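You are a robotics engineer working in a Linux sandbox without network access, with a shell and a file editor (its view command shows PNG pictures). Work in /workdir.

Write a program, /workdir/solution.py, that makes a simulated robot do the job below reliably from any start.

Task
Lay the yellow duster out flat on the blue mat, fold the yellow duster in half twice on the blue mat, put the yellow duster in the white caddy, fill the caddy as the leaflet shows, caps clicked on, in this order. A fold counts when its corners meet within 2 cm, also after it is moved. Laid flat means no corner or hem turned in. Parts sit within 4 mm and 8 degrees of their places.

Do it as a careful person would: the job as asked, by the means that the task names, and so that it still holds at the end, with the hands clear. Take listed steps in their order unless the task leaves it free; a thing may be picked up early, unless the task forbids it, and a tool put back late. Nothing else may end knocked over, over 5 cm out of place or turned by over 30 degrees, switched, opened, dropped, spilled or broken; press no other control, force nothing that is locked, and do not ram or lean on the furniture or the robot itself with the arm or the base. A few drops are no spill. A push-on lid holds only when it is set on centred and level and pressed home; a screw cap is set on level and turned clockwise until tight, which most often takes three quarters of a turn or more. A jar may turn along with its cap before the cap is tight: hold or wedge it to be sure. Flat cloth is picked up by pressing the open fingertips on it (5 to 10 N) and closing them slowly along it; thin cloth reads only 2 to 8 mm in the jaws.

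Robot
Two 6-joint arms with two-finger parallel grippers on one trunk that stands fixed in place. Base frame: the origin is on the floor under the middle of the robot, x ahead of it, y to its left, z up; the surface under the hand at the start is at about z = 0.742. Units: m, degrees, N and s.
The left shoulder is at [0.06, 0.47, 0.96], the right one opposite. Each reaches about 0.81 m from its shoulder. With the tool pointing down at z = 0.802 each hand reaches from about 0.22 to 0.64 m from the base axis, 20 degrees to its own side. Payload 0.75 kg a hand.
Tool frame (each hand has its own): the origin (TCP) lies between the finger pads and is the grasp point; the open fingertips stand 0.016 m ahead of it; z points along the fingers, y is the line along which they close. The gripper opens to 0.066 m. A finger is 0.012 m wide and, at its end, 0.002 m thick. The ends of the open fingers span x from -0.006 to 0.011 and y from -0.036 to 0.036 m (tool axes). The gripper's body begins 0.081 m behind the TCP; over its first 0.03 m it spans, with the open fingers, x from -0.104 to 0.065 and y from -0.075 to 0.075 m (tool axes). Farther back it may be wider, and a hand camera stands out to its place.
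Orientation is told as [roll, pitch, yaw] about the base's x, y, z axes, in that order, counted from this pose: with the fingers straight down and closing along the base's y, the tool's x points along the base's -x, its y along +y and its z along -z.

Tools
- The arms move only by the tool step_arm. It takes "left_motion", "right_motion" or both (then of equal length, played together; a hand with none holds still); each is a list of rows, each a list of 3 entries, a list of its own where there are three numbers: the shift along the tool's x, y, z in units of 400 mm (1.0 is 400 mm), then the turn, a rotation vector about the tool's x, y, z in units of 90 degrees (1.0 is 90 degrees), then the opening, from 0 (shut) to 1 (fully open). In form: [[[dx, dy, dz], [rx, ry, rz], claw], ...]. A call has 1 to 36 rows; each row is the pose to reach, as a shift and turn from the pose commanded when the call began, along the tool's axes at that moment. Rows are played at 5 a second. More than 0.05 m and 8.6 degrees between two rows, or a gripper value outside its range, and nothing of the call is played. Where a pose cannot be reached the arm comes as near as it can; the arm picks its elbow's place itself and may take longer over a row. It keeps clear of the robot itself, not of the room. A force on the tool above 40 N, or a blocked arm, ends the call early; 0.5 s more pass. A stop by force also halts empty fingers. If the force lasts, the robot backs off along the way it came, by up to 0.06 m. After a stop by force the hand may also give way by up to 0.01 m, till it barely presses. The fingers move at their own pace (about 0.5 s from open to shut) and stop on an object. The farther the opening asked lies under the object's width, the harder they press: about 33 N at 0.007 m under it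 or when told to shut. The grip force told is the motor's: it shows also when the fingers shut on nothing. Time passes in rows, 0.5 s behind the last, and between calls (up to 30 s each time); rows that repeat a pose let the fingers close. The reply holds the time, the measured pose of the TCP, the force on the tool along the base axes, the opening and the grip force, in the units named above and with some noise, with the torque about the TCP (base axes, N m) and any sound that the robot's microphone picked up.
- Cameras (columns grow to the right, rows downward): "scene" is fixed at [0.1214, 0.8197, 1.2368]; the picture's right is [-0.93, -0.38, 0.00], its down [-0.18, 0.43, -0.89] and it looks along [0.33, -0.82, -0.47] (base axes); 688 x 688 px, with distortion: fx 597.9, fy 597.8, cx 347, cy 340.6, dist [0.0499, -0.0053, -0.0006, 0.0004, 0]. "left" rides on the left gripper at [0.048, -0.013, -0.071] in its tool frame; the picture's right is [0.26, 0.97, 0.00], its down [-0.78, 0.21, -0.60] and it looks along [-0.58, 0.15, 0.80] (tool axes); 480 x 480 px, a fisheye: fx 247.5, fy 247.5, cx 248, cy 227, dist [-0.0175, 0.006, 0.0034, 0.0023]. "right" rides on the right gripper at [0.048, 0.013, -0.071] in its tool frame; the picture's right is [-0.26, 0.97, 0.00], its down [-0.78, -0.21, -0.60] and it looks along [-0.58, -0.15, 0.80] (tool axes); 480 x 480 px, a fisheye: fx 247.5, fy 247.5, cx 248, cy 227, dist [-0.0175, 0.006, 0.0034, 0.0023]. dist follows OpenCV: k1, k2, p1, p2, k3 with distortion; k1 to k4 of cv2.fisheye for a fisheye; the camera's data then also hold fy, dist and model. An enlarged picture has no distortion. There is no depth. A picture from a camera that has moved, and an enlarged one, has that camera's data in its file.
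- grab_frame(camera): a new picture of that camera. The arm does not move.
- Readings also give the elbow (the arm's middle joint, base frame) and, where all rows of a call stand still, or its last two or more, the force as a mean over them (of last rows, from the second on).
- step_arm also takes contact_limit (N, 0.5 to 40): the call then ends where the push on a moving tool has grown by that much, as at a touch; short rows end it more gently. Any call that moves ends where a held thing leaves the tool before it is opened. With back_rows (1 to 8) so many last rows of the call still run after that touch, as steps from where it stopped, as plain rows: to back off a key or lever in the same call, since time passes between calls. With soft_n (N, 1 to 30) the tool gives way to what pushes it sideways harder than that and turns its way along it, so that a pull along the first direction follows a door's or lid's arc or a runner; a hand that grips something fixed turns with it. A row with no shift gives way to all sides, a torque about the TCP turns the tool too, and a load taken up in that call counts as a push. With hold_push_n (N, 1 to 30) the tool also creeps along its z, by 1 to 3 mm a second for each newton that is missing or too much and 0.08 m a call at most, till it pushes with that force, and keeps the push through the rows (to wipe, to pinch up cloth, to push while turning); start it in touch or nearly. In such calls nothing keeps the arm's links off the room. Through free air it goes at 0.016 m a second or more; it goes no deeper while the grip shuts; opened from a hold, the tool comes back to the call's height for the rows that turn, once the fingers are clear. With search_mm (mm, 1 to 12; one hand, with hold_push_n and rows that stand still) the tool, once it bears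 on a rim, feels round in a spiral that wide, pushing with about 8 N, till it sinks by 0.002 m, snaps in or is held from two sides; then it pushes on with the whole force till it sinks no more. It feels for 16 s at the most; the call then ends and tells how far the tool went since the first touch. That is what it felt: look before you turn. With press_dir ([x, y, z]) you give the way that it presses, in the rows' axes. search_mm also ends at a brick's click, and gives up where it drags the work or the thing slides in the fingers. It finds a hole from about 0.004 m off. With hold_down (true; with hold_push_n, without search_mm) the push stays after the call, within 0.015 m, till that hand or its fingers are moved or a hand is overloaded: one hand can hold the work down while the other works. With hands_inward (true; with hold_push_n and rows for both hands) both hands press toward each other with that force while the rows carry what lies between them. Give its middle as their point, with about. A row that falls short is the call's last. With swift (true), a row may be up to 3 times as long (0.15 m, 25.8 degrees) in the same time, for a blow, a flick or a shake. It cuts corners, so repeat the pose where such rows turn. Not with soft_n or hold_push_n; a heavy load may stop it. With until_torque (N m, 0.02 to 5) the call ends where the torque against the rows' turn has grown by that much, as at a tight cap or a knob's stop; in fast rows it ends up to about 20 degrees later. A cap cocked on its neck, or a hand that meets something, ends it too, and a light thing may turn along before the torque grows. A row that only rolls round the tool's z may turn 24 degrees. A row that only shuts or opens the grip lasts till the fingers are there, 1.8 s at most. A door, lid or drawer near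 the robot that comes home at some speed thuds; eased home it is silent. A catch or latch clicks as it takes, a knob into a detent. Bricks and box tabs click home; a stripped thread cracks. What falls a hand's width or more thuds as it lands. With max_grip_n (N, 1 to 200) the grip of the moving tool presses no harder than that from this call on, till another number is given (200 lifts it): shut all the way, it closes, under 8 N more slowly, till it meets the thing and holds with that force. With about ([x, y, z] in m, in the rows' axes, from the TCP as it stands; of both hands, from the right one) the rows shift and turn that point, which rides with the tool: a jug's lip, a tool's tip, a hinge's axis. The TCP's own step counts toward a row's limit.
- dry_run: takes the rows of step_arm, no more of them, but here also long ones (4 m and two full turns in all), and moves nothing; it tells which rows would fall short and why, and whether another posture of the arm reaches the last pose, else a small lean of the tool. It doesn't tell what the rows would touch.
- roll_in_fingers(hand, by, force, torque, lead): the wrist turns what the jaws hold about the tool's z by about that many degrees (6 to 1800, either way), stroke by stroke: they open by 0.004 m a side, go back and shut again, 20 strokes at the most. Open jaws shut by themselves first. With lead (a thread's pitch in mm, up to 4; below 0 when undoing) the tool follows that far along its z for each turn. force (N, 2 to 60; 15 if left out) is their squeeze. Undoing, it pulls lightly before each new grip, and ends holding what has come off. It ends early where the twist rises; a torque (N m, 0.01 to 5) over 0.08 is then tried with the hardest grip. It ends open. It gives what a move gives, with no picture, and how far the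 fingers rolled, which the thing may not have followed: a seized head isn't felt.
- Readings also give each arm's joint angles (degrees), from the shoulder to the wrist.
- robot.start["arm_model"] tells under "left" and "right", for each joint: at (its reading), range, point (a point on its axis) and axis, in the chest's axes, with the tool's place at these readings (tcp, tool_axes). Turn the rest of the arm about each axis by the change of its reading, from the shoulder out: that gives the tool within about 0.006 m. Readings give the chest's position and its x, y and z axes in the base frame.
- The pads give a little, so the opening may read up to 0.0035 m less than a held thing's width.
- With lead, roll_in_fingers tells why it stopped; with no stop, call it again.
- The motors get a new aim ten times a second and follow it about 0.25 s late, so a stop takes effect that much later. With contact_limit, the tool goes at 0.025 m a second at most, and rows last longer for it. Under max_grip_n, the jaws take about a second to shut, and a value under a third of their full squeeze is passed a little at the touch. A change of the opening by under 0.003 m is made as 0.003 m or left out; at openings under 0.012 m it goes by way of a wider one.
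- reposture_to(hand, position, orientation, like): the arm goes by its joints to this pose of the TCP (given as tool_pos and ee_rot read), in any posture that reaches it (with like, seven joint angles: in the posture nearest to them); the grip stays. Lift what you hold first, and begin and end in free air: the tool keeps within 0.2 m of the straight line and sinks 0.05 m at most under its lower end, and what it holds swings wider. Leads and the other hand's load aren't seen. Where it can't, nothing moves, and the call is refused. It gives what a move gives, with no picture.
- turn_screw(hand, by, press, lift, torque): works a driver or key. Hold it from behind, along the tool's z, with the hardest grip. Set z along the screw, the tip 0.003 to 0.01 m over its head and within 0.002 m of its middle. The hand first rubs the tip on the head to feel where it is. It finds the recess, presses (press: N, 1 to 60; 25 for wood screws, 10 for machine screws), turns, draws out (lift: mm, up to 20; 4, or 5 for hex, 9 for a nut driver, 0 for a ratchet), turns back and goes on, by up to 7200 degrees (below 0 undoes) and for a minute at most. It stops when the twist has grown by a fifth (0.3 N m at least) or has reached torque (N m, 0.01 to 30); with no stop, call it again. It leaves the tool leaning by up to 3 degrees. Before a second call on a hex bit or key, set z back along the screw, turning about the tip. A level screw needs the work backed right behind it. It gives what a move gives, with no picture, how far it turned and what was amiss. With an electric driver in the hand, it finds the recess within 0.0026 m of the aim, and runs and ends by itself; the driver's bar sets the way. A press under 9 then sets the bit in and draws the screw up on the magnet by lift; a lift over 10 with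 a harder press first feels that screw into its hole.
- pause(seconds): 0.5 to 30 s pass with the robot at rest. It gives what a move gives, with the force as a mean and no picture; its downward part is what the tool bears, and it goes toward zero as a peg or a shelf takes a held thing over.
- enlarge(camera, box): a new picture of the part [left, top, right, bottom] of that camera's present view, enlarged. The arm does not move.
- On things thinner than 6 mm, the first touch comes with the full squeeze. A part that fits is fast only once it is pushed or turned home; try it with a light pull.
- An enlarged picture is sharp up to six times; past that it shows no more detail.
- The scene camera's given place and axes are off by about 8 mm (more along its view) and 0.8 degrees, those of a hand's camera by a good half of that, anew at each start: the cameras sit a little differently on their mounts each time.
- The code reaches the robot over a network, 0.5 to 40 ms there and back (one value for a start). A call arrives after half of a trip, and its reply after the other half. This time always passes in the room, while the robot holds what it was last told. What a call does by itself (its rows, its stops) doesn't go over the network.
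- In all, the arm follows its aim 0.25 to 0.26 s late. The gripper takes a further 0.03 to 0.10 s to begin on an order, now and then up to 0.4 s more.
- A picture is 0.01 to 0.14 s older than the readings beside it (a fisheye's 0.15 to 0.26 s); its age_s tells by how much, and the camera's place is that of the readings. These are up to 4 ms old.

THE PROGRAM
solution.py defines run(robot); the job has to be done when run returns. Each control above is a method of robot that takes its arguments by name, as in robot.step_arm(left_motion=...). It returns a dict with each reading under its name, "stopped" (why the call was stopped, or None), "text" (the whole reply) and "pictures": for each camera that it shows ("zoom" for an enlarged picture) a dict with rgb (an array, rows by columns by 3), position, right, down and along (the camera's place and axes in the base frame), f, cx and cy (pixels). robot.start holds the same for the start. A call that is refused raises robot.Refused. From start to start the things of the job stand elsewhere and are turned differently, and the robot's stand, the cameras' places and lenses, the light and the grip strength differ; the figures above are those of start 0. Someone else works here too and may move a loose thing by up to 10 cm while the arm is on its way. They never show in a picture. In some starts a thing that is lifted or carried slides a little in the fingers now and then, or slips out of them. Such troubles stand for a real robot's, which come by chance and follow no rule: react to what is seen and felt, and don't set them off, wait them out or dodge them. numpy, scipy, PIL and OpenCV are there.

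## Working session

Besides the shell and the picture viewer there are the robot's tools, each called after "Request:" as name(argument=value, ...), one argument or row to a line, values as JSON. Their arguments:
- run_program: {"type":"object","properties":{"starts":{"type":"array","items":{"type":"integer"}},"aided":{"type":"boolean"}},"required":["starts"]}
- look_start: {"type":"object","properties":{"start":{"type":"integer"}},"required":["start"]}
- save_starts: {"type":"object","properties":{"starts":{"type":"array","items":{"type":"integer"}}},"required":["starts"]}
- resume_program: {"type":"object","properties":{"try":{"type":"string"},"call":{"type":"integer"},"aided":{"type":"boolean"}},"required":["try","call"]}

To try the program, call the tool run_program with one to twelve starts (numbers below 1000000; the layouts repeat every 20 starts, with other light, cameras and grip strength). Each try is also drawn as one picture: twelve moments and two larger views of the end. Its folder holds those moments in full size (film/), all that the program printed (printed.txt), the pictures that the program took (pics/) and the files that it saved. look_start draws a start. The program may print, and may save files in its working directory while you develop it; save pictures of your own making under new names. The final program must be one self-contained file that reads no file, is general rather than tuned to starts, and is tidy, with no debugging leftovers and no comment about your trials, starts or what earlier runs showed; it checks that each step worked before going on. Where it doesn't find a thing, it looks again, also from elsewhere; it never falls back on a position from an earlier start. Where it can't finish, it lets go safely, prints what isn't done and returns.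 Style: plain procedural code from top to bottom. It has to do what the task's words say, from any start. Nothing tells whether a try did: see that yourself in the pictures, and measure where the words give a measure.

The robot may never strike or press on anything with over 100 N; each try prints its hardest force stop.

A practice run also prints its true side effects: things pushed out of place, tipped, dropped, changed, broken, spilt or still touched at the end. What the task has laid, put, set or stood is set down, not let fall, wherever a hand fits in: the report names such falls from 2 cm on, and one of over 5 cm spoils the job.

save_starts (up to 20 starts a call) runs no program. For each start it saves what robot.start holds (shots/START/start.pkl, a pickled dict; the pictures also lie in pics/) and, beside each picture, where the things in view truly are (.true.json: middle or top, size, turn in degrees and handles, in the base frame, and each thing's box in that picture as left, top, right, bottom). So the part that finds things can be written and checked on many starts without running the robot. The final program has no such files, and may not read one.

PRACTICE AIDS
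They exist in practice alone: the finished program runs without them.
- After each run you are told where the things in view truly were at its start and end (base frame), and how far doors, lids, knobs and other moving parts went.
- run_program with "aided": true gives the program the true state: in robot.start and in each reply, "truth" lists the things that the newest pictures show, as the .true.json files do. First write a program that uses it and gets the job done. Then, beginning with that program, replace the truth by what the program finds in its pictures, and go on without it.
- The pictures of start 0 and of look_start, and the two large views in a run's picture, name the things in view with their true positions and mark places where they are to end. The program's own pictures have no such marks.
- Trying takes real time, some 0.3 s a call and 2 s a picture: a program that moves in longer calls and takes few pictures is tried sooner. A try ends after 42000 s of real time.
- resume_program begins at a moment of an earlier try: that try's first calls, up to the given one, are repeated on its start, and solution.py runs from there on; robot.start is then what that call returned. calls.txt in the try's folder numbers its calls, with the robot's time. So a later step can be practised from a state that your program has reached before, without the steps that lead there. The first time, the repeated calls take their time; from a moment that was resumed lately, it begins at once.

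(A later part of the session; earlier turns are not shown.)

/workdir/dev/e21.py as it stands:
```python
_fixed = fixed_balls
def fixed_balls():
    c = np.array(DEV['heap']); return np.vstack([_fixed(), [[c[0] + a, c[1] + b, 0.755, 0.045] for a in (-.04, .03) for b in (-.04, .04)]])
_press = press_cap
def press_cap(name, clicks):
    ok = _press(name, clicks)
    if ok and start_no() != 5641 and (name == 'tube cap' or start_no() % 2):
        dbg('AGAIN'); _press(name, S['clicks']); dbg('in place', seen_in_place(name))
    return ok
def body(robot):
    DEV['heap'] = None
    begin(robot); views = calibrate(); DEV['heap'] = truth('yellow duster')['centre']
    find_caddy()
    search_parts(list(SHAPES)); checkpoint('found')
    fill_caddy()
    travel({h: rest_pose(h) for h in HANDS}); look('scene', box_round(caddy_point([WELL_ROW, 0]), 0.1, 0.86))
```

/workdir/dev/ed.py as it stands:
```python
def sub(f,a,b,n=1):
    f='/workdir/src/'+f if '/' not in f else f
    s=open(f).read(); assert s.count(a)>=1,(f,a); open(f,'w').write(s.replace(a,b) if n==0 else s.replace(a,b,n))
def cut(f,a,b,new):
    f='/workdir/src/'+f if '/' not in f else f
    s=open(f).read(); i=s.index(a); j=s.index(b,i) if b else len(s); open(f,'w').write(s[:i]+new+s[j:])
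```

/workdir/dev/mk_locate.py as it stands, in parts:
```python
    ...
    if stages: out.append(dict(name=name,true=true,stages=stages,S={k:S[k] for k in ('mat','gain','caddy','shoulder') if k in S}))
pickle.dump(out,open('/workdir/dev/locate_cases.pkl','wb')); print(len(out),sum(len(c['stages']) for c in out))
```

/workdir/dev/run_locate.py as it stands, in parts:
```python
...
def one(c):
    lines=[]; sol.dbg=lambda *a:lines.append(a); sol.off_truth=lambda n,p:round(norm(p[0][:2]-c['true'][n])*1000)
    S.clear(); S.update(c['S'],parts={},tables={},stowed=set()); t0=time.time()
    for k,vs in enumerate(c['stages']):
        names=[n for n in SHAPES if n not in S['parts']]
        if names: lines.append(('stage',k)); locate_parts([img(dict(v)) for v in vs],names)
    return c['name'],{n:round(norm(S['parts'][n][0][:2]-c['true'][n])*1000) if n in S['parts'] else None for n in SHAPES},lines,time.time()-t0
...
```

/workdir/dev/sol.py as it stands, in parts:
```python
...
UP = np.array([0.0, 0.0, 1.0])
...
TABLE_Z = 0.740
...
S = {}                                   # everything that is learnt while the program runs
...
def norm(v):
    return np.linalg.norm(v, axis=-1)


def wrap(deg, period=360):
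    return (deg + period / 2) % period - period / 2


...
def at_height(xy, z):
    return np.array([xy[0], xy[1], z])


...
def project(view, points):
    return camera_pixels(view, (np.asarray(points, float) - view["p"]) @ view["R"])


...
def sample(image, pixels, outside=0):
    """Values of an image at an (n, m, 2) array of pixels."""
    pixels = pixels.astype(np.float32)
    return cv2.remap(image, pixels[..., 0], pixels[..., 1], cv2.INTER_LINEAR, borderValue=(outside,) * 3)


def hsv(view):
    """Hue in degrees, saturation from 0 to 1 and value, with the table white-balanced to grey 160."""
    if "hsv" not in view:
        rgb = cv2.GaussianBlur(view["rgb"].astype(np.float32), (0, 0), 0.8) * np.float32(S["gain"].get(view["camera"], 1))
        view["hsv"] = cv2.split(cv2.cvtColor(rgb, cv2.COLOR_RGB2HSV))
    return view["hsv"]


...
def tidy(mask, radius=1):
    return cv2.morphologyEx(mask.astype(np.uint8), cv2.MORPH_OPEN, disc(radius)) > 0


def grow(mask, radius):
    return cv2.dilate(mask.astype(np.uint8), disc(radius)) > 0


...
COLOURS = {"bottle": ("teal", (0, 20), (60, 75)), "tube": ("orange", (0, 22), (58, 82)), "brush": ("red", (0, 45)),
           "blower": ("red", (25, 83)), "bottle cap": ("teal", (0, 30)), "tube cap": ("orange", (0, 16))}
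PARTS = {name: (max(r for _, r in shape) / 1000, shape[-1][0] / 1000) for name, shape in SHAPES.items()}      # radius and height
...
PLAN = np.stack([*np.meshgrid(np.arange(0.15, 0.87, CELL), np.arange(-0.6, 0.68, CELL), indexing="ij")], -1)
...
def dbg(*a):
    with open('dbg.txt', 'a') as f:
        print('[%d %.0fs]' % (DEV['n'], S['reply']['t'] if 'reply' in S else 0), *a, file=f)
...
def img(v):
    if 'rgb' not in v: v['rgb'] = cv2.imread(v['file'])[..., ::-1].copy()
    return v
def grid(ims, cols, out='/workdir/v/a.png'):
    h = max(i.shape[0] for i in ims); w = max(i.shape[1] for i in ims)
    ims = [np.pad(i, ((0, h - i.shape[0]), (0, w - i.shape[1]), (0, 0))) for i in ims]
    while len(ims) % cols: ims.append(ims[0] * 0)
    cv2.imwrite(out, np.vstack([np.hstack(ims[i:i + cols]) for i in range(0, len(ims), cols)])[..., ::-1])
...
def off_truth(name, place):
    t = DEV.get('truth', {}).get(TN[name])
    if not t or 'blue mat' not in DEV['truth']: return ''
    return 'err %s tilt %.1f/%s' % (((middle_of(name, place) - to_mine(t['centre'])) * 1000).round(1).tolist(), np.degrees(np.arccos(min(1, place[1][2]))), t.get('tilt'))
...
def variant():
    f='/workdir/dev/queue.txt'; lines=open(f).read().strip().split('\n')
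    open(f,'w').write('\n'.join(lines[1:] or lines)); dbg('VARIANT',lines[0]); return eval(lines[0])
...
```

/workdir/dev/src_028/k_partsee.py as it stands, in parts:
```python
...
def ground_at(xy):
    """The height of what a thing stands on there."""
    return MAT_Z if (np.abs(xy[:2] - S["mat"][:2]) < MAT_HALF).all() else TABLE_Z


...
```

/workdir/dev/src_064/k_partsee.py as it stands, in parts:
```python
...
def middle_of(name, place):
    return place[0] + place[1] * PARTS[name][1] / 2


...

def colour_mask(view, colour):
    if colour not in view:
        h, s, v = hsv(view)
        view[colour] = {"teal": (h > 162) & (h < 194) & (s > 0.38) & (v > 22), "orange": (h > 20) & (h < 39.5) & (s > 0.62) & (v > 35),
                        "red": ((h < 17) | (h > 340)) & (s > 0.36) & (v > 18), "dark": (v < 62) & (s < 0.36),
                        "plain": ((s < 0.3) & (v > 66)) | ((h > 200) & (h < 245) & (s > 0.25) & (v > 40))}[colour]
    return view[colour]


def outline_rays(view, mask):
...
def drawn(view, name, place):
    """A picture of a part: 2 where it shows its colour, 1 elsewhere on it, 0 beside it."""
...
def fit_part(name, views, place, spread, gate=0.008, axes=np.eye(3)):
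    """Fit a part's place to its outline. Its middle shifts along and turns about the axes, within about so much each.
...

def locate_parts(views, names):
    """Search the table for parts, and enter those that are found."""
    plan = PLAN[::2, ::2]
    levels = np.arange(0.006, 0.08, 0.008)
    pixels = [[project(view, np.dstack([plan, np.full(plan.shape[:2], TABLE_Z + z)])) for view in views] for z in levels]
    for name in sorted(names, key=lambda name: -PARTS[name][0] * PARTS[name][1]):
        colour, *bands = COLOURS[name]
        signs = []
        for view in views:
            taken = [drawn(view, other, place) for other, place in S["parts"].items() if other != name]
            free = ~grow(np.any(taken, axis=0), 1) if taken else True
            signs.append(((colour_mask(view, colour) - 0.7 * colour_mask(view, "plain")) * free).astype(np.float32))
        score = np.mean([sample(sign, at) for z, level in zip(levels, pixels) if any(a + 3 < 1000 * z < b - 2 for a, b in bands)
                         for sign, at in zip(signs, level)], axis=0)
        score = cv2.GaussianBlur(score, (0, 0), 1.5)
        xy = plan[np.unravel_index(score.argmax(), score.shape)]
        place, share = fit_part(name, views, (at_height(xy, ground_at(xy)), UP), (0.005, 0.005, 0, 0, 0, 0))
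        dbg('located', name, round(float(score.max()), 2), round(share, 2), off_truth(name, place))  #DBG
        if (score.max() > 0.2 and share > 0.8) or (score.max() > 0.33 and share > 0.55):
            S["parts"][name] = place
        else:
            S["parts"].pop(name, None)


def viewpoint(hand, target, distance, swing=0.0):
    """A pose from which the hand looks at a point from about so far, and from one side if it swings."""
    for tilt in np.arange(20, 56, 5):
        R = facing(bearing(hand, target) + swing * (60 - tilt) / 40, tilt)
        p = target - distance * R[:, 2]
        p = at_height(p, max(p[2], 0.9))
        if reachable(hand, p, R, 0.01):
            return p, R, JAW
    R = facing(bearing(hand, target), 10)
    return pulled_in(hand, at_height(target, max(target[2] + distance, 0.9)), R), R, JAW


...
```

```bash
cd /workdir; PYTHONPATH=dev python3 - <<'E'
from ed import *
sub('k_partsee.py','''def colour_mask(view, colour):
    if colour not in view:
        h, s, v = hsv(view)
        view[colour] = {"teal": (h > 162) & (h < 194) & (s > 0.38) & (v > 22), "orange": (h > 20) & (h < 39.5) & (s > 0.62) & (v > 35),
                        "red": ((h < 17) | (h > 340)) & (s > 0.36) & (v > 18), "dark": (v < 62) & (s < 0.36),
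                        "plain": ((s < 0.3) & (v > 66)) | ((h > 200) & (h < 245) & (s > 0.25) & (v > 40))}[colour]
''','''def colour_mask(view, colour):
    """Where a picture shows a colour. The table, the mat and the caddy are plain; the ground is these and the wooden side table."""
    if colour not in view:
        h, s, v = hsv(view)
        plain = ((s < 0.3) & (v > 66)) | ((h > 200) & (h < 245) & (s > 0.25) & (v > 40))
        view[colour] = {"teal": (h > 162) & (h < 194) & (s > 0.38) & (v > 22), "orange": (h > 20) & (h < 39.5) & (s > 0.62) & (v > 35),
                        "red": ((h < 17) | (h > 340)) & (s > 0.36) & (v > 18), "dark": (v < 62) & (s < 0.36),
                        "plain": plain, "ground": plain | ((h > 20) & (h < 48) & (s < 0.56) & (v > 80))}[colour]
''')
cut('k_partsee.py','def locate_parts','def viewpoint','''def likeness(name, views, place):
    """How well pictures bear a part out at a place: its colour shows on its skin in two of them at least, and not just beside it."""
    marks, shows = [], []
    for view in views:
        others = [(drawn(view, other, there) > 0, norm(middle_of(other, there) - view["p"])) for other, there in S["parts"].items() if other != name]
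        body, distance = drawn(view, name, place), norm(middle_of(name, place) - view["p"])
        size = max(2, int(0.5 * view["f"] * PARTS[name][0] / distance))
        skin, beside = ~grow(body < 2, 1), grow(body > 0, size + 2) & ~grow(body > 0, 2)
        for mask, away in others:
            skin, beside = skin & ~mask if away < distance else skin, beside & ~grow(mask, 2)
        colour = colour_mask(view, COLOURS[name][0])
        right, wrong, over = [(a & b).sum() / (a.sum() + 20) for a, b in ((skin, colour), (skin, colour_mask(view, "ground")), (beside, colour))]
        marks.append(right - wrong - 1.5 * over)
        shows.append(right)
    return np.mean(marks) * min(1.0, sorted(shows)[-2] / 0.3)


def likely_spots(name, views, count=5):
    """The spots on the table over which the pictures show most of a part's colour that no other part accounts for."""
    plan, (colour, *bands), score = PLAN[::2, ::2], COLOURS[name], 0
    for view in views:
        taken = [drawn(view, other, place) for other, place in S["parts"].items() if other != name]
        sign = (colour_mask(view, colour) - 0.7 * colour_mask(view, "ground")) * (~grow(np.any(taken, axis=0), 1) if taken else 1)
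        for height in np.concatenate([np.arange(low + 5, high - 2, 8) for low, high in bands]):
            score = score + sample(sign.astype(np.float32), project(view, np.dstack([plan, np.full(plan.shape[:2], TABLE_Z + height / 1000)])))
    score = cv2.GaussianBlur(score, (0, 0), PARTS[name][0] / 0.008)
    peaks = (score == ndimage.maximum_filter(score, 11)) & (score > 0)
    return plan[peaks][np.argsort(-score[peaks])[:count]]


def locate_parts(views, names):
    """Search the table for parts, the largest first, and enter those that are found."""
    for name in sorted(names, key=lambda name: -PARTS[name][0] * PARTS[name][1]):
        places = [fit_part(name, views, (at_height(xy, ground_at(xy)), UP), (0.005, 0.005, 0, 0, 0, 0))[0] for xy in likely_spots(name, views)]
        marks = [likeness(name, views, place) for place in places]
        if marks: dbg('located', name, [(round(float(m), 2), off_truth(name, p)) for m, p in sorted(zip(marks, places), key=lambda a: -a[0])[:3]])  #DBG
        if marks and max(marks) > 0.25:
            S["parts"][name] = places[np.argmax(marks)]


''')
E
python3 build.py dev/e21.py; time OMP_NUM_THREADS=1 python3 dev/run_locate.py
```

```text
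044_start5303 {'brush': None, 'tube cap': None} [('brush', [(0.18, 3), (0.0, 233), (-0.0, 202)]), ('tube cap', [(0.0, 437), (-0.0, 135), (-0.0, 168)])]
044_start5342 {'tube cap': None} [('tube cap', [(0.18, 3), (-0.05, 449)])]
044_start5426 {'tube': None, 'brush': None, 'tube cap': None} [('tube', [(0.03, 2), (-0.0, 207)]), ('brush', [(0.0, 138)]), ('tube cap', [(-0.0, 597), (-0.18, 69), (-0.42, 12)]), ('tube', [(-0.07, 2), (-0.24, 82)]), ('brush', [(0.0, 250), (-0.0, 21), (0.0, 275)]), ('tube cap', [(0.16, 21), (0.0, 625), (-0.0, 906)]), ('tube', [(-0.08, 19)]), ('brush', [(0.0, 148), (0.0, 173), (-0.18, 1)]), ('tube cap', [(-0.01, 12), (-0.01, 61), (-0.32, 84)]), ('tube', [(-0.04, 20)]), ('brush', [(-0.0, 19), (-0.0, 140), (-0.01, 40)]), ('tube cap', [(-0.01, 101), (-0.45, 12)]), ('tube', [(0.0, 3)]), ('brush', [(0.0, 9)]), ('tube cap', [(0.0, 117), (0.0, 74), (-0.0, 904)]), ('tube', [(-0.07, 5)]), ('brush', [(-0.0, 23), (0.0, 199), (0.0, 165)]), ('tube cap', [(-0.0, 65), (-0.04, 927), (-0.04, 77)]), ('tube', [(0.07, 2), (-0.0, 206)]), ('brush', [(0.0, 139)]), ('tube cap', [(-0.0, 597), (-0.18, 68), (-0.42, 12)]), ('tube', [(0.0, 184), (-0.07, 2), (-0.24, 82)]), ('brush', [(0.0, 250), (-0.0, 21), (0.0, 275)]), ('tube cap', [(0.15, 21), (0.0, 621), (-0.0, 906)]), ('tube', [(-0.09, 19)]), ('brush', [(0.0, 148), (0.0, 173), (-0.17, 1)]), ('tube cap', [(0.02, 11), (-0.02, 62), (-0.32, 84)]), ('tube', [(-0.03, 21)]), ('brush', [(0.01, 140), (-0.0, 19), (-0.01, 40)]), ('tube cap', [(-0.01, 99), (-0.45, 12)]), ('tube', [(0.0, 1)]), ('brush', [(0.0, 11)]), ('tube cap', [(0.0, 117), (0.0, 78), (-0.0, 9)]), ('tube', [(-0.07, 5)]), ('brush', [(-0.0, 25), (0.0, 200), (0.0, 161)]), ('tube cap', [(-0.0, 80), (-0.03, 78), (-0.13, 14)]), ('tube', [(0.05, 2), (-0.0, 206)]), ('brush', [(0.0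, 139)]), ('tube cap', [(-0.0, 601), (-0.0, 209), (-0.32, 71)]), ('tube', [(-0.07, 5)]), ('brush', [(0.0, 250), (-0.0, 21), (0.0, 275)]), ('tube cap', [(0.12, 21), (0.0, 622), (-0.0, 906)]), ('tube', [(-0.1, 19)]), ('brush', [(0.0, 148), (0.0, 173), (-0.16, 1)]), ('tube cap', [(0.0, 11), (-0.01, 60), (-0.31, 84)]), ('tube', [(-0.04, 20)]), ('brush', [(-0.0, 19), (0.0, 137), (-0.01, 40)]), ('tube cap', [(-0.0, 100), (-0.47, 12)]), ('tube', [(0.0, 4)]), ('brush', [(0.0, 8)]), ('tube cap', [(0.0, 110), (0.0, 75), (-0.0, 7)]), ('tube', [(-0.06, 4)]), ('brush', [(-0.0, 23), (0.0, 195), (0.0, 161)]), ('tube cap', [(-0.0, 77), (-0.04, 77), (-0.04, 930)]), ('tube', [(0.09, 3), (-0.0, 207)]), ('brush', [(0.0, 141)]), ('tube cap', [(-0.0, 599), (-0.0, 206), (-0.18, 69)]), ('tube', [(-0.07, 3)]), ('brush', [(0.0, 250), (-0.0, 21), (0.0, 275)]), ('tube cap', [(0.13, 21), (0.0, 622), (-0.04, 78)]), ('tube', [(-0.16, 19)]), ('brush', [(0.0, 148), (0.0, 173), (-0.21, 2)]), ('tube cap', [(-0.01, 62), (-0.03, 12), (-0.36, 85)]), ('tube', [(-0.04, 21)]), ('brush', [(0.03, 140), (-0.0, 19), (-0.01, 40)]), ('tube cap', [(-0.0, 99), (-0.41, 12)]), ('tube', [(0.0, 3)]), ('brush', [(0.0, 10)]), ('tube cap', [(0.0, 117), (0.0, 74), (-0.0, 903)])]
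044_start5509 {'tube cap': None} [('tube cap', [(0.13, 3), (0.0, 479), (-0.0, 418)])]
045_start5522 {'tube cap': None} [('tube cap', [(0.22, 3)])]
045_start5523 {'brush': None, 'tube cap': None} [('brush', [(0.21, 2)]), ('tube cap', [(0.0, 441)])]
045_start5526 {'tube cap': None} [('tube cap', [(0.1, 5), (0.0, 552), (-0.0, 903)])]
045_start5529 {'tube cap': None} [('tube cap', [(0.15, 2), (0.0, 475), (-0.0, 879)])]
045_start5532 {'brush': 12, 'bottle cap': 11, 'tube cap': 9} [('brush', [(0.62, 12), (0.02, 117), (-0.0, 94)]), ('bottle cap', [(0.72, 11), (-0.0, 277)]), ('tube cap', [(0.54, 9), (-0.0, 254), (-0.0, 403)])]
045_start5538 {'brush': None} [('brush', [(0.19, 12), (-0.0, 31)])]
061_start5562 {'tube cap': None} [('tube cap', [(0.23, 1)])]
061_start5563 {'brush': None, 'tube cap': None} [('brush', [(0.0, 12), (0.0, 256), (0.0, 199)]), ('tube cap', [(0.0, 438)]), ('brush', [(0.0, 2), (0.0, 299), (0.0, 477)]), ('tube cap', [(-0.0, 679), (-0.0, 677), (-0.0, 675)])]
061_start5566 {'tube cap': None} [('tube cap', [(0.18, 5), (0.0, 550), (-0.0, 906)])]
061_start5568 {'brush': None} [('brush', [(0.25, 2), (0.0, 80)])]
061_start5569 {'tube cap': None} [('tube cap', [(0.14, 3), (0.0, 486), (-0.0, 890)])]
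061_start5574 {'bottle': None, 'tube': None, 'bottle cap': 9} [('bottle', [(0.07, 6), (-0.0, 173), (-0.19, 177)]), ('tube', [(0.23, 5), (0.0, 693), (0.0, 590)]), ('bottle cap', [(0.4, 9), (-0.0, 145), (-0.0, 278)])]
062_start5583 {'brush': None, 'tube cap': None} [('brush', [(0.17, 5), (0.0, 204)]), ('tube cap', [(0.0, 437), (-0.03, 3)])]
062_start5585 {'tube cap': None} [('tube cap', [(0.09, 2)])]
062_start5591 {'tube cap': None} [('tube cap', [(0.12, 2), (0.0, 529), (-0.0, 992)])]
062_start5595 {'tube cap': None} [('tube cap', [(0.0, 459), (0.0, 899), (-0.0, 141)])]
062_start5596 {'tube cap': None} [('tube cap', [(0.0, 497), (0.0, 971), (-0.03, 5)])]
063_start5602 {'bottle cap': None, 'tube cap': None} [('bottle cap', [(0.24, 5), (-0.0, 106)]), ('tube cap', [(0.0, 838), (-0.0, 252)])]
063_start5603 {'tube cap': None} [('tube cap', [(0.02, 2), (0.0, 431), (-0.0, 905)])]
063_start5609 {'tube cap': None} [('tube cap', [(0.19, 4), (0.0, 477), (-0.0, 880)])]
063_start5622 {'tube cap': None} [('tube cap', [(0.25, 1), (-0.0, 499)])]
063_start5625 {'tube cap': None} [('tube cap', [(0.24, 3), (0.0, 848)])]
064_start5640 {'tube cap': None} [('tube cap', [(0.2, 1), (0.0, 866), (0.0, 479)])]
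064_start5641 {'bottle': None} [('bottle', [(0.05, 6), (-0.3, 107)])]
064_start5642 {'tube cap': None} [('tube cap', [(0.12, 3)])]
064_start5648 {'brush': None} [('brush', [(0.13, 1), (-0.0, 41), (0.0, 80)]), ('brush', [(0.0, 39), (0.0, 3), (0.0, 649)]), ('brush', [(0.2, 1), (-0.0, 691), (0.0, 83)])]
064_start5658 {'brush': None} [('brush', [(0.23, 2), (0.0, 234), (-0.0, 208)]), ('brush', [(-0.0, 251)]), ('brush', [(0.16, 2), (0.0, 249), (0.0, 265)])]
064_start5659 {'brush': None} [('brush', [(0.18, 5)])]
064_start5665 {'tube cap': None} [('tube cap', [(0.2, 4), (-0.0, 166)])]
065_start5663 {'brush': None, 'tube cap': None} [('brush', [(0.18, 2), (0.0, 245)]), ('tube cap', [(0.0, 445), (-0.0, 352), (-0.0, 179)])]
065_start5666 {'tube cap': None} [('tube cap', [(0.0, 548), (0.0, 148), (0.0, 186)]), ('tube cap', [(-0.0, 203), (-0.0, 205), (0.0, 639)])]
065_start5668 {'brush': None} [('brush', [(0.24, 2)])]
065_start5669 {'tube cap': None} [('tube cap', [(0.19, 3), (0.0, 469), (0.0, 871)])]
065_start5671 {'tube cap': None} [('tube cap', [(0.0, 527), (-0.0, 236), (-0.05, 5)])]
065_start5674 {'bottle': None, 'tube': None, 'brush': None, 'bottle cap': None} [('bottle', [(-0.0, 85), (-0.42, 183)]), ('tube', [(0.0, 697), (0.0, 593), (-0.0, 595)]), ('brush', [(-0.0, 119), (-0.0, 96), (-0.08, 2)]), ('bottle cap', [(0.21, 2), (-0.0, 84), (-0.0, 250)]), ('bottle', [(0.0, 177), (-0.0, 125), (0.0, 269)]), ('tube', [(-0.0, 471), (-0.0, 453), (-0.0, 585)]), ('brush', [(0.04, 33), (0.0, 110), (0.0, 85)]), ('bottle cap', [(0.0, 218), (0.0, 1), (-0.0, 235)])]
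504 missing 50 wrong 4 mean time 3.1
real	2m9.963s
user	4m14.274s
sys	0m1.647s
```

```bash
cd /workdir; cat > dev/t2.py <<'E'
import sys,pickle
sys.path.insert(0,'/workdir/dev')
import sol
from sol import *
C=pickle.load(open('/workdir/dev/locate_cases.pkl','rb'))
sel=[('5426','tube'),('5426','tube cap'),('5426','brush'),('5674','bottle'),('5674','tube'),('5574','bottle'),('5641','bottle'),('5585','tube cap'),('5666','tube cap'),('5648','brush')]
ims=[]
for no,name in sel:
    c=[c for c in C if no in c['name']][0]
    S.clear(); S.update(c['S'],tables={},stowed=set()); S['parts']={n:(at_height(xy,ground_at(xy)),UP) for n,xy in c['true'].items()}
    for v in c['stages'][0]:
        v=img(dict(v)); d=drawn(v,name,S['parts'][name]); px=project(v,middle_of(name,S['parts'][name])); r=int(max(22,v['f']*0.07/norm(middle_of(name,S['parts'][name])-v['p'])))
        a=v['rgb'].copy(); b=a//3; b[colour_mask(v,'ground')]=(90,90,160); b[colour_mask(v,COLOURS[name][0])]=(255,255,0)
        cv2.drawContours(b,cv2.findContours((d==2).astype(np.uint8),cv2.RETR_LIST,cv2.CHAIN_APPROX_NONE)[0],-1,(255,0,0),1)
        for im in (a,b):
            t=cv2.resize(cv2.getRectSubPix(im,(2*r,2*r),tuple(map(float,px))),(150,150),interpolation=cv2.INTER_NEAREST); cv2.putText(t,no+' '+name,(2,12),0,0.4,(255,255,255),1); ims.append(t)
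grid(ims,12)
E
python3 dev/t2.py
```

```text
(no output)
```

View /workdir/v/a.png

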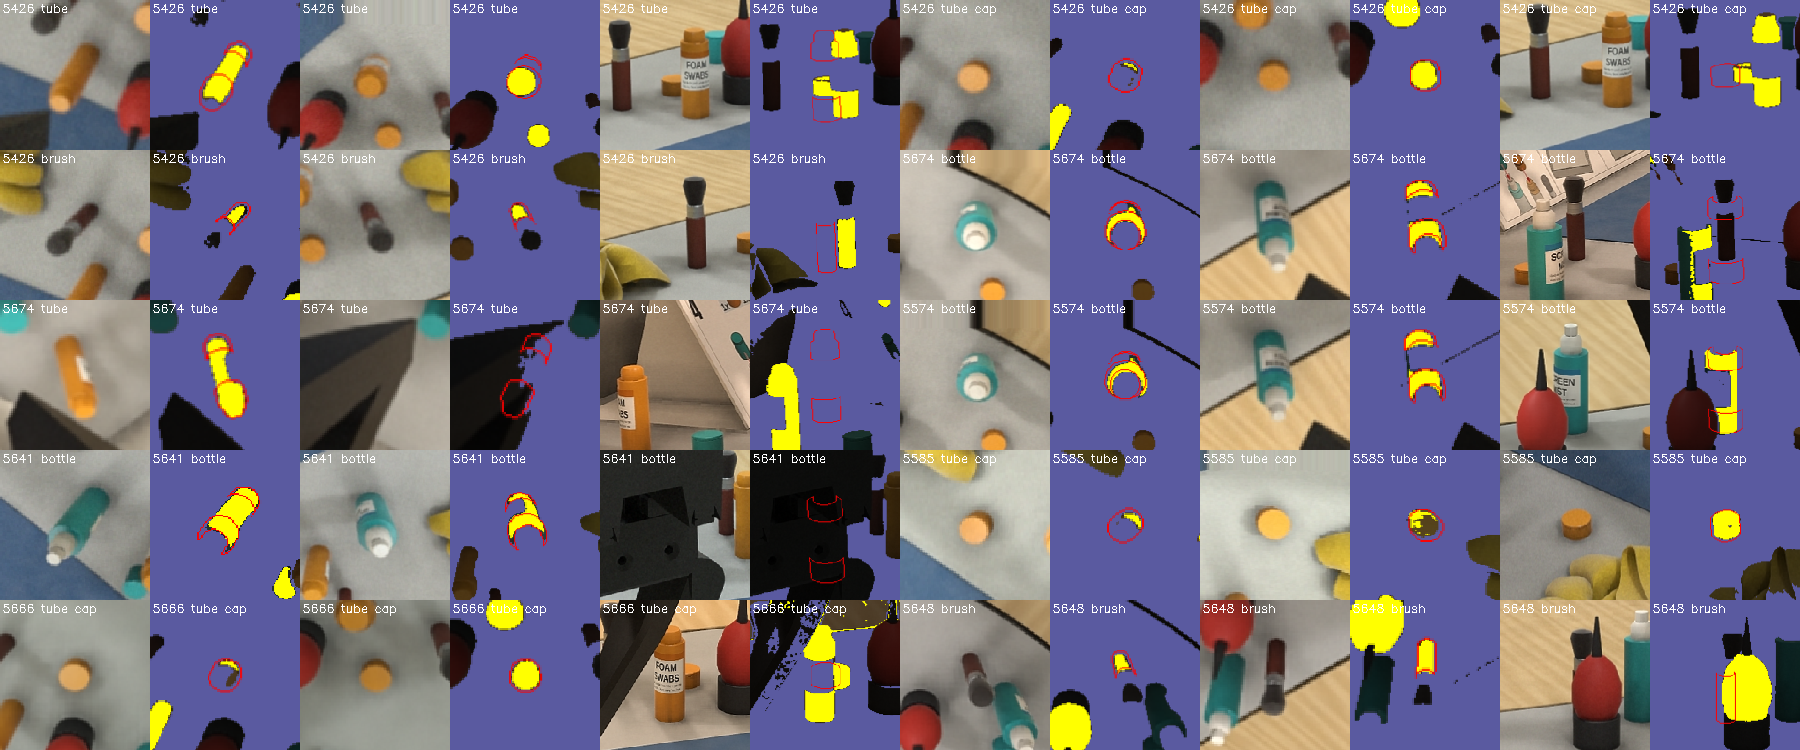

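```bash
cd /workdir; cat src/e_calib.py; sed -n 1,26p src/d_camera.py; grep -n '"scene"' src/*.py
```

```text
# ---------------------------------------------------------------- calibration on the mat's edges and the fingers

FINGER_EDGES = np.array([[[7.53, 2.14, 16.08], [11.29, 23.25, -14.0]],      # outline of a finger, from its pad (mm)
                         [[7.53, 1.21, 16.08], [-3.01, 1.21, 16.08]],
                         [[-3.01, 1.21, 16.08], [-17.84, 5.47, -24.0]]]) / 1000

# Offset from the mat's middle (outward to the hand's own side), height, heading off the arm's line, tilt, twist.
CALIBRATION_POSES = [(-0.13, 0.14, 1.05, 0, 5, 0), (-0.05, 0.16, 0.98, -15, 15, -50), (-0.06, 0.13, 0.91, 15, 25, -10),
                     (-0.14, 0.13, 0.92, 0, 0, 45), (-0.12, 0.20, 1.02, -20, 20, 85), (-0.16, 0.15, 1.06, 20, -12, 20),
                     (-0.10, 0.13, 0.95, 10, 35, 30)]


def mat_border(view):
    """Sub-pixel points of the mat's outline: those against the table, and those against something dark."""
    mask = mat_mask(view)
    outlines = [c[:, 0] for c in cv2.findContours(mask.astype(np.uint8), cv2.RETR_EXTERNAL, cv2.CHAIN_APPROX_NONE)[0] if cv2.contourArea(c) > 600]
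    if not outlines:
        return np.zeros((0, 2)), np.zeros((0, 2))
    points = np.vstack(outlines)[::2]
    gy, gx = np.gradient(cv2.GaussianBlur(mask.astype(np.float32), (0, 0), 2.5))
    outward = -unit(np.c_[gx[points[:, 1], points[:, 0]], gy[points[:, 1], points[:, 0]]])
    steps = np.arange(-4, 4.6, 0.5)
    profile = sample(view["rgb"].astype(np.float32), points[:, None] + outward[:, None] * steps[:, None])
    inner, outer = profile[:, :2].mean(1), profile[:, -2:].mean(1)
    found = []
    for channel, keep in ((0, (outer[:, 0] > inner[:, 0] + 35) & (np.ptp(outer, axis=1) < 0.25 * outer.max(1))),
                          (2, outer[:, 2] < 0.6 * inner[:, 2])):
        share = np.clip((profile[keep, :, channel] - inner[keep, channel, None]) / (outer - inner)[keep, channel, None], 0, 1)
        found.append(points[keep] + outward[keep] * (steps[-1] + 0.25 - share.sum(1) * 0.5)[:, None])
    return found


def mat_corners(mat, inset=0.0):
    signs = np.array([[-1, -1], [1, -1], [1, 1], [-1, 1]])
    return np.c_[mat[:2] + (signs * (MAT_HALF - inset)) @ turn_z(mat[2])[:2, :2].T, np.full(4, MAT_Z)]


def off_segments(directions, starts, ends):
    """Signed angle from each ray to the nearest of some segments, all as seen from the origin."""
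    a, b = unit(starts), unit(ends)
    n = unit(np.cross(a, b))
    across = directions @ n.T
    beyond = np.maximum(0, np.maximum(-directions @ np.cross(n, a).T, directions @ np.cross(n, b).T))
    gap = np.hypot(across, beyond)
    pick = np.arange(len(gap)), gap.argmin(1)
    return gap[pick] * np.sign(across[pick])


def off_mat(view, mat):
    corners = mat_corners(mat) - view["p"]
    return off_segments(view["border"] @ view["R"].T, corners, np.roll(corners, -1, 0)) * 250


def finger_edges(opening):
    edges = FINGER_EDGES + [0, opening / 2, 0]
    return np.concatenate([edges, edges * [1, -1, 1]])


def off_fingers(hand, directions):
    p, R = mount_pose(hand, S["mount"][hand])
    edges = finger_edges(JAW) - p
    return off_segments(directions @ R.T, edges[:, 0], edges[:, 1]) * 250


def thin_out(points, most):
    return points[::int(np.ceil(max(len(points), 1) / most))]


def find_mat(views):
    """The mat's middle and turn, roughly, from cameras that are not calibrated yet."""
    blue = np.vstack([on_plane(v, thin_out(np.argwhere(mat_mask(v))[:, ::-1], 3000), MAT_Z) for v in views])
    blue = blue[(blue[:, 0] > 0.15) & (blue[:, 0] < 0.95) & (np.abs(blue[:, 1]) < 0.5)]
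    if len(blue) < 300:
        return None
    return np.r_[np.percentile(blue[:, :2], [2, 98], axis=0).mean(0), 0.0]


def fit_calibration(views):
    """Fit joint offsets, camera mounts and the mat's place. Returns the share of the mat's edge points that fit."""
    fingers = {hand: [np.zeros((0, 3))] for hand in HANDS}
    for view in views:
        table_side, dark_side = mat_border(view)
        view["border"] = camera_rays(view, thin_out(table_side, 90))
        if view["camera"] in HANDS:
            seen = camera_rays(view, dark_side)
            p, R = S["mount_read"][view["camera"]]
            tips = unit(np.array([[0.003, JAW / 2, 0.016], [0.003, -JAW / 2, 0.016]]) - p) @ R
            fingers[view["camera"]].append(seen[(seen @ tips.T).max(1) > np.cos(0.27)])
    fingers = {hand: thin_out(np.vstack(f), 150) for hand, f in fingers.items()}
    arm_spread = [0.02] * 6 + [0.005] * 3 + [0.006] * 3
    spread = np.array(arm_spread * 2 + [0.007] * 3 + [0.01] * 3 + [0.05, 0.05, 1.0])
    guess = np.r_[np.zeros(30), S["mat"]]

    def apply(x):
        x = guess + x * spread
        for i, hand in enumerate(HANDS):
            S["offset"][hand], S["mount"][hand] = x[12 * i:12 * i + 6], x[12 * i + 6:12 * i + 12]
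        S["scene_fix"], S["mat"] = x[24:30], x[30:]
        return np.concatenate([off_mat(place_view(v), S["mat"]) for v in views])

    def errors(x, scale, finger_weight):
        e = np.concatenate([apply(x)] + [finger_weight * off_fingers(h, fingers[h]) for h in HANDS])
        return np.r_[np.sign(e) * scale * np.sqrt(np.log1p((e / scale) ** 2)), x * max(1.5, scale)]

    x = np.zeros(33)
    for scale, finger_weight in ((12, 0), (3, 0.3), (1.5, 0.7), (1, 1)):
        x = least_squares(errors, x, args=(scale, finger_weight), max_nfev=8, ftol=1e-4).x
    return np.mean(np.abs(apply(x)) < 1.5)


def rest_pose(hand):
    p = np.array([0.33, 0.40 * SIDE[hand], 1.05])
    return p, facing(bearing(hand, p)), JAW


def calibrate():
    """Learn how the arms and the cameras differ from what they report, and where the mat lies. Returns the pictures."""
    lifted = {h: [(at_height(pose(h)[0], max(pose(h)[0][2], 1.0)), None, JAW)] for h in HANDS}
    middle = np.array([0.5, 0.0, 0.0])
    for hand in HANDS:
        find_track(hand)
    views = []
    for attempt in range(3):
        for i, (dx, dy, z, swing, tilt, twist) in enumerate(CALIBRATION_POSES):
            goals = {}
            for hand in HANDS:
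                p = np.array([middle[0] + dx - 0.02 * attempt, middle[1] + SIDE[hand] * dy, z])
                R = facing(bearing(hand, p) + SIDE[hand] * swing, tilt, SIDE[hand] * twist)
                while not reachable(hand, p, R, 0.02):
                    p = p - 0.01 * at_height(direction(bearing(hand, p)), 0)
                goals[hand] = lifted.pop(hand, []) + [(p, R, JAW)]
            move(goals, hold=1)
            views += [look(hand) for hand in HANDS]
            if i == 0:
                views.append(look("scene"))
                found = find_mat(views)
                middle = middle if found is None else found
        S["mat"] = find_mat(views)
        if S["mat"] is not None and fit_calibration(views) > 0.75:
            for hand in HANDS:
                p, R, opening = S["aim"][hand]
                S["aim"][hand] = (*forward(hand, inverse(hand, p, R) + S["offset"][hand])[:2], opening)
            balance_white(views)
            return views
    raise GiveUp("the blue mat was not found")


# ---------------------------------------------------------------- cameras


def camera_axes(picture):
    u, _, v = np.linalg.svd(np.array([picture["right"], picture["down"], picture["along"]]).T)
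    return u @ v


def place_view(view):
    """Give a view the true place and axes of its camera."""
    name = view["camera"]
    if name == "scene":
        view["p"] = view["position"] + S["scene_fix"][:3]
        view["R"] = rotvec(S["scene_fix"][3:]) @ camera_axes(view)
    else:
        view["tool"] = forward(name, view["q"] + S["offset"][name])[:2]
        p, R = mount_pose(name, S["mount"][name])
        view["p"], view["R"] = view["tool"][0] + view["tool"][1] @ p, view["tool"][1] @ R
    return view


def mount_pose(hand, fix):
    p, R = S["mount_read"][hand]
    return p + fix[:3], rotvec(fix[3:]) @ R


src/d_camera.py:12:    if name == "scene":
src/d_camera.py:39:    if camera != "scene":
src/e_calib.py:137:                views.append(look("scene"))
src/k_partsee.py:207:        locate_parts(views + [look("scene", box)], [name for name in names if name not in S["parts"]])
```

```bash
cd /workdir; cat > dev/t3.py <<'E'
import sys,pickle
sys.path.insert(0,'/workdir/dev')
import sol
from sol import *
C=pickle.load(open('/workdir/dev/locate_cases.pkl','rb'))
caps=[];wood=[];br=[]
for c in C:
    S.clear(); S.update(c['S'],tables={},stowed=set()); S['parts']={n:(at_height(xy,ground_at(xy)),UP) for n,xy in c['true'].items()}
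    for v in c['stages'][0][:2]:
        v=img(dict(v)); H=np.dstack(hsv(v))
        for name,out in (('tube cap',caps),('brush',br)):
            skin=~grow(drawn(v,name,S['parts'][name])<2,3 if name!='brush' else 2)
            for o in S['parts']:
                if o!=name: skin&=drawn(v,o,S['parts'][o])==0
            if skin.sum()>8: out.append(np.median(H[skin],0))
        w=tidy((H[...,0]>20)&(H[...,0]<50)&(H[...,1]>.25)&(H[...,1]<.6)&(H[...,2]>100),10)
        if w.sum()>2000: wood.append(np.r_[np.percentile(H[w],[5,50,95],axis=0).T.ravel()])
caps=np.array(caps); wood=np.array(wood); br=np.array(br)
print('caps with low s'); print(caps[(caps[:,1]<.66)&(caps[:,2]>100)].round(2)[::2])
print('caps pct',np.percentile(caps,[2,10,50,90,98],axis=0).round(2))
print('wood',len(wood)); print(np.percentile(wood,[2,50,98],axis=0).round(2))
print('brush',np.percentile(np.c_[wrap(br[:,0]),br[:,1:]],[5,10,25,50,90],axis=0).round(2))
E
python3 dev/t3.py
```

```text
caps with low s
[[ 31.04   0.62 260.63]
 [ 29.3    0.49 223.27]
 [ 29.5    0.54 228.94]
 [ 31.31   0.54 237.53]
 [ 29.59   0.52 216.88]
 [ 30.43   0.54 223.16]
 [ 31.57   0.56 242.73]
 [ 31.4    0.61 206.5 ]
 [ 30.73   0.53 233.97]
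 [ 30.18   0.63 186.53]
 [ 29.32   0.51 229.84]
 [ 30.16   0.55 194.93]
 [ 31.1    0.54 227.55]
 [ 31.27   0.64 215.55]
 [ 30.93   0.57 235.28]
 [ 30.12   0.53 232.96]
 [ 28.45   0.5  229.62]
 [ 30.38   0.52 240.14]
 [ 30.94   0.57 246.83]
 [ 32.62   0.46 176.66]
 [ 31.6    0.61 241.64]
 [ 30.22   0.54 239.03]
 [ 30.83   0.63 172.69]
 [ 29.85   0.52 214.84]
 [ 29.68   0.5  234.57]
 [ 29.29   0.53 213.9 ]
 [ 31.03   0.63 201.73]
 [ 29.16   0.5  234.65]
 [ 28.98   0.53 186.09]
 [ 34.28   0.5  228.28]
 [ 43.41   0.36 189.94]
 [ 31.48   0.65 159.51]
 [ 31.27   0.61 214.97]]
caps pct [[ 29.2    0.49 172.4 ]
 [ 29.83   0.52 190.07]
 [ 32.99   0.71 219.5 ]
 [ 34.59   0.77 242.48]
 [ 39.67   0.78 253.37]]
wood 168
[[ 34.59  35.95  36.87   0.28   0.32   0.36 159.41 183.55 191.87]
 [ 35.91  36.94  37.95   0.31   0.35   0.38 187.76 206.35 217.09]
 [ 37.26  38.77  44.53   0.34   0.37   0.4  208.11 232.42 242.51]]
brush [[ 7.26  0.36 55.02]
 [ 7.8   0.4  57.23]
 [ 8.57  0.44 61.96]
 [ 9.28  0.5  67.56]
 [10.89  0.56 79.87]]
```

```bash
cd /workdir; PYTHONPATH=dev python3 - <<'E'
from ed import *
sub('k_partsee.py','''        view[colour] = {"teal": (h > 162) & (h < 194) & (s > 0.38) & (v > 22), "orange": (h > 20) & (h < 39.5) & (s > 0.62) & (v > 35),
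''','''        glaring = (h < 34) & (s > 0.45) & (v > 140)
        view[colour] = {"teal": (h > 162) & (h < 194) & (s > 0.38) & (v > 22), "orange": (h > 20) & ((h < 39.5) & (s > 0.62) & (v > 35) | glaring),
''')
sub('k_partsee.py','(s < 0.56) & (v > 80)','(s < 0.43) & (v > 80)')
E
python3 build.py dev/e21.py; sed -i 's/for v in vs\],names/for v in vs[:2]],names/' dev/run_locate.py; time OMP_NUM_THREADS=1 python3 dev/run_locate.py | cut -c1-420
cat > dev/t4.py <<'E'
import pickle,numpy as np
R=pickle.load(open('/workdir/dev/locate_out.pkl','rb'))
G={};B={}
for name,e,lines,t in R:
    for l in lines:
        if l[0]=='located':
            for m,err in l[2]: (G if err<14 else B).setdefault(l[1],[]).append(m)
for n in G: print(n,'good',np.percentile(G[n],[0,3,10,50]).round(2),'bad',np.sort(B.get(n,[0]))[-5:])
E
python3 dev/t4.py
```

```text
044_start5281 {'bottle': None} [('bottle', [(0.05, 6), (-0.14, 108)])]
044_start5303 {'brush': None} [('brush', [(-0.0, 3)])]
044_start5338 {'blower': None} [('blower', [(0.0, 4), (0.0, 445), (0.0, 424)])]
045_start5523 {'brush': None} [('brush', [(-0.0, 1)])]
045_start5538 {'blower': None} [('blower', [(0.0, 5)])]
045_start5550 {'brush': None} [('brush', [(0.24, 5)])]
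061_start5563 {'brush': None} [('brush', [(-0.0, 4), (0.0, 12), (0.0, 256)]), ('brush', [(0.0, 2), (0.0, 299), (0.0, 477)])]
061_start5574 {'bottle': None, 'tube': None} [('bottle', [(0.24, 3), (-0.32, 184)]), ('tube', [(0.0, 397), (0.0, 4), (0.0, 71)])]
061_start5578 {'blower': None} [('blower', [(0.0, 13)])]
062_start5581 {'bottle': None} [('bottle', [(-0.03, 8), (-0.08, 107)])]
062_start5583 {'brush': None} [('brush', [(-0.0, 3), (0.0, 211)])]
062_start5591 {'bottle cap': None} [('bottle cap', [(0.0, 2), (-0.0, 576)])]
062_start5593 {'brush': None, 'tube cap': None} [('brush', [(0.19, 2), (0.0, 479), (0.0, 515)]), ('tube cap', [(0.01, 2), (0.0, 846), (0.0, 424)])]
062_start5595 {'bottle': None} [('bottle', [(0.2, 4), (-0.0, 434), (-0.17, 173)])]
062_start5598 {'blower': None} [('blower', [(0.0, 10)])]
062_start5599 {'brush': None} [('brush', [(0.0, 2)])]
063_start5602 {'tube cap': None} [('tube cap', [(0.02, 7), (0.0, 171), (-0.0, 458)])]
063_start5603 {'brush': None} [('brush', [(0.0, 2)])]
063_start5618 {'blower': None} [('blower', [(0.0, 6), (0.0, 518), (0.0, 446)])]
063_start5621 {'bottle': None} [('bottle', [(0.11, 5), (-0.11, 108)])]
063_start5638 {'blower': None} [('blower', [(0.0, 1)])]
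064_start5641 {'bottle': None} [('bottle', [(0.07, 6), (-0.1, 106)])]
064_start5643 {'brush': None, 'tube cap': None} [('brush', [(-0.0, 1)]), ('tube cap', [(0.19, 0), (0.0, 440), (0.0, 133)]), ('brush', [(0.0, 1)]), ('tube cap', [(-0.0, 635), (-0.0, 633), (-0.0, 631)])]
064_start5659 {'brush': None} [('brush', [(0.0, 2)])]
064_start5661 {'bottle': None} [('bottle', [(0.03, 6), (-0.11, 108)])]
065_start5663 {'brush': None} [('brush', [(-0.0, 4)])]
065_start5671 {'bottle cap': None, 'tube cap': None} [('bottle cap', [(0.0, 1), (-0.0, 576)]), ('tube cap', [(0.0, 527), (-0.0, 480), (0.0, 195)])]
065_start5674 {'tube': None} [('tube', [(0.0, 2), (0.0, 697), (-0.0, 84)]), ('tube', [(0.0, 763), (0.0, 659)])]
065_start5679 {'brush': None} [('brush', [(0.0, 2)])]
504 missing 33 wrong 0 mean time 1.4
blower good [0.   0.   0.91 0.94] bad [0. 0. 0. 0. 0.]
bottle good [-0.11 -0.11  0.03  0.74] bad [-0. -0. -0. -0. -0.]
tube good [0.   0.54 0.74 0.83] bad [-0.  0.  0.  0.  0.]
brush good [0.   0.   0.   0.51] bad [0. 0. 0. 0. 0.]
bottle cap good [0.   0.54 0.72 0.81] bad [0.33 0.34 0.34 0.35 0.37]
tube cap good [0.01 0.27 0.71 0.79] bad [ 0.   -0.    0.    0.    0.02]
real	0m59.758s
user	1m47.575s
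sys	0m8.878s
```

```bash
cd /workdir; cat > dev/t5.py <<'E'
import sys,pickle
sys.path.insert(0,'/workdir/dev')
import sol
from sol import *
C=pickle.load(open('/workdir/dev/locate_cases.pkl','rb'))
sel=[('061_start5561','bottle'),('062_start5581','bottle'),('064_start5661','bottle'),('5574','bottle'),('5595','bottle'),('5550','brush'),('5643','tube cap'),('5593','brush')]
ims=[]
for no,name in sel:
    c=[c for c in C if no in c['name']][0]
    S.clear(); S.update(c['S'],tables={},stowed=set(),parts={})
    vs=[img(dict(v)) for v in c['stages'][0][:2]]
    xy=min(likely_spots(name,vs),key=lambda p:norm(p-c['true'][name])); pl=fit_part(name,vs,(at_height(xy,ground_at(xy)),UP),(0.005,0.005,0,0,0,0))[0]
    print(no,name,((xy-c['true'][name])*1000).round(),((pl[0][:2]-c['true'][name])*1000).round(),likeness(name,vs,pl).round(2),likeness(name,vs,(at_height(c['true'][name],TABLE_Z),UP)).round(2))
    for v in vs:
        d=drawn(v,name,pl); px=project(v,middle_of(name,pl)); r=int(max(22,v['f']*0.07/norm(middle_of(name,pl)-v['p'])))
        a=v['rgb'].copy(); b=a//3; b[colour_mask(v,'ground')]=(90,90,160); b[colour_mask(v,COLOURS[name][0])]=(255,255,0)
        cv2.drawContours(b,cv2.findContours((d==2).astype(np.uint8),cv2.RETR_LIST,cv2.CHAIN_APPROX_NONE)[0],-1,(255,0,0),1)
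        for im in (a,b):
            t=cv2.resize(cv2.getRectSubPix(im,(2*r,2*r),tuple(map(float,px))),(180,180),interpolation=cv2.INTER_NEAREST); cv2.putText(t,no[-4:]+' '+name,(2,12),0,0.4,(255,255,255),1); ims.append(t)
grid(ims,8)
E
python3 dev/t5.py
```

```text
061_start5561 bottle [-2.  8.] [1. 1.] 0.66 0.75
062_start5581 bottle [-2. 10.] [1. 8.] -0.03 0.54
064_start5661 bottle [-1.  9.] [1. 6.] 0.03 0.57
5574 bottle [-5. -7.] [-0. -3.] 0.24 0.53
5595 bottle [6. 8.] [3. 4.] 0.2 0.36
5550 brush [ 2. -2.] [ 4. -3.] 0.24 0.04
5643 tube cap [1. 2.] [-0. -0.] 0.19 0.18
5593 brush [-2. -2.] [-0. -2.] 0.19 0.22
```

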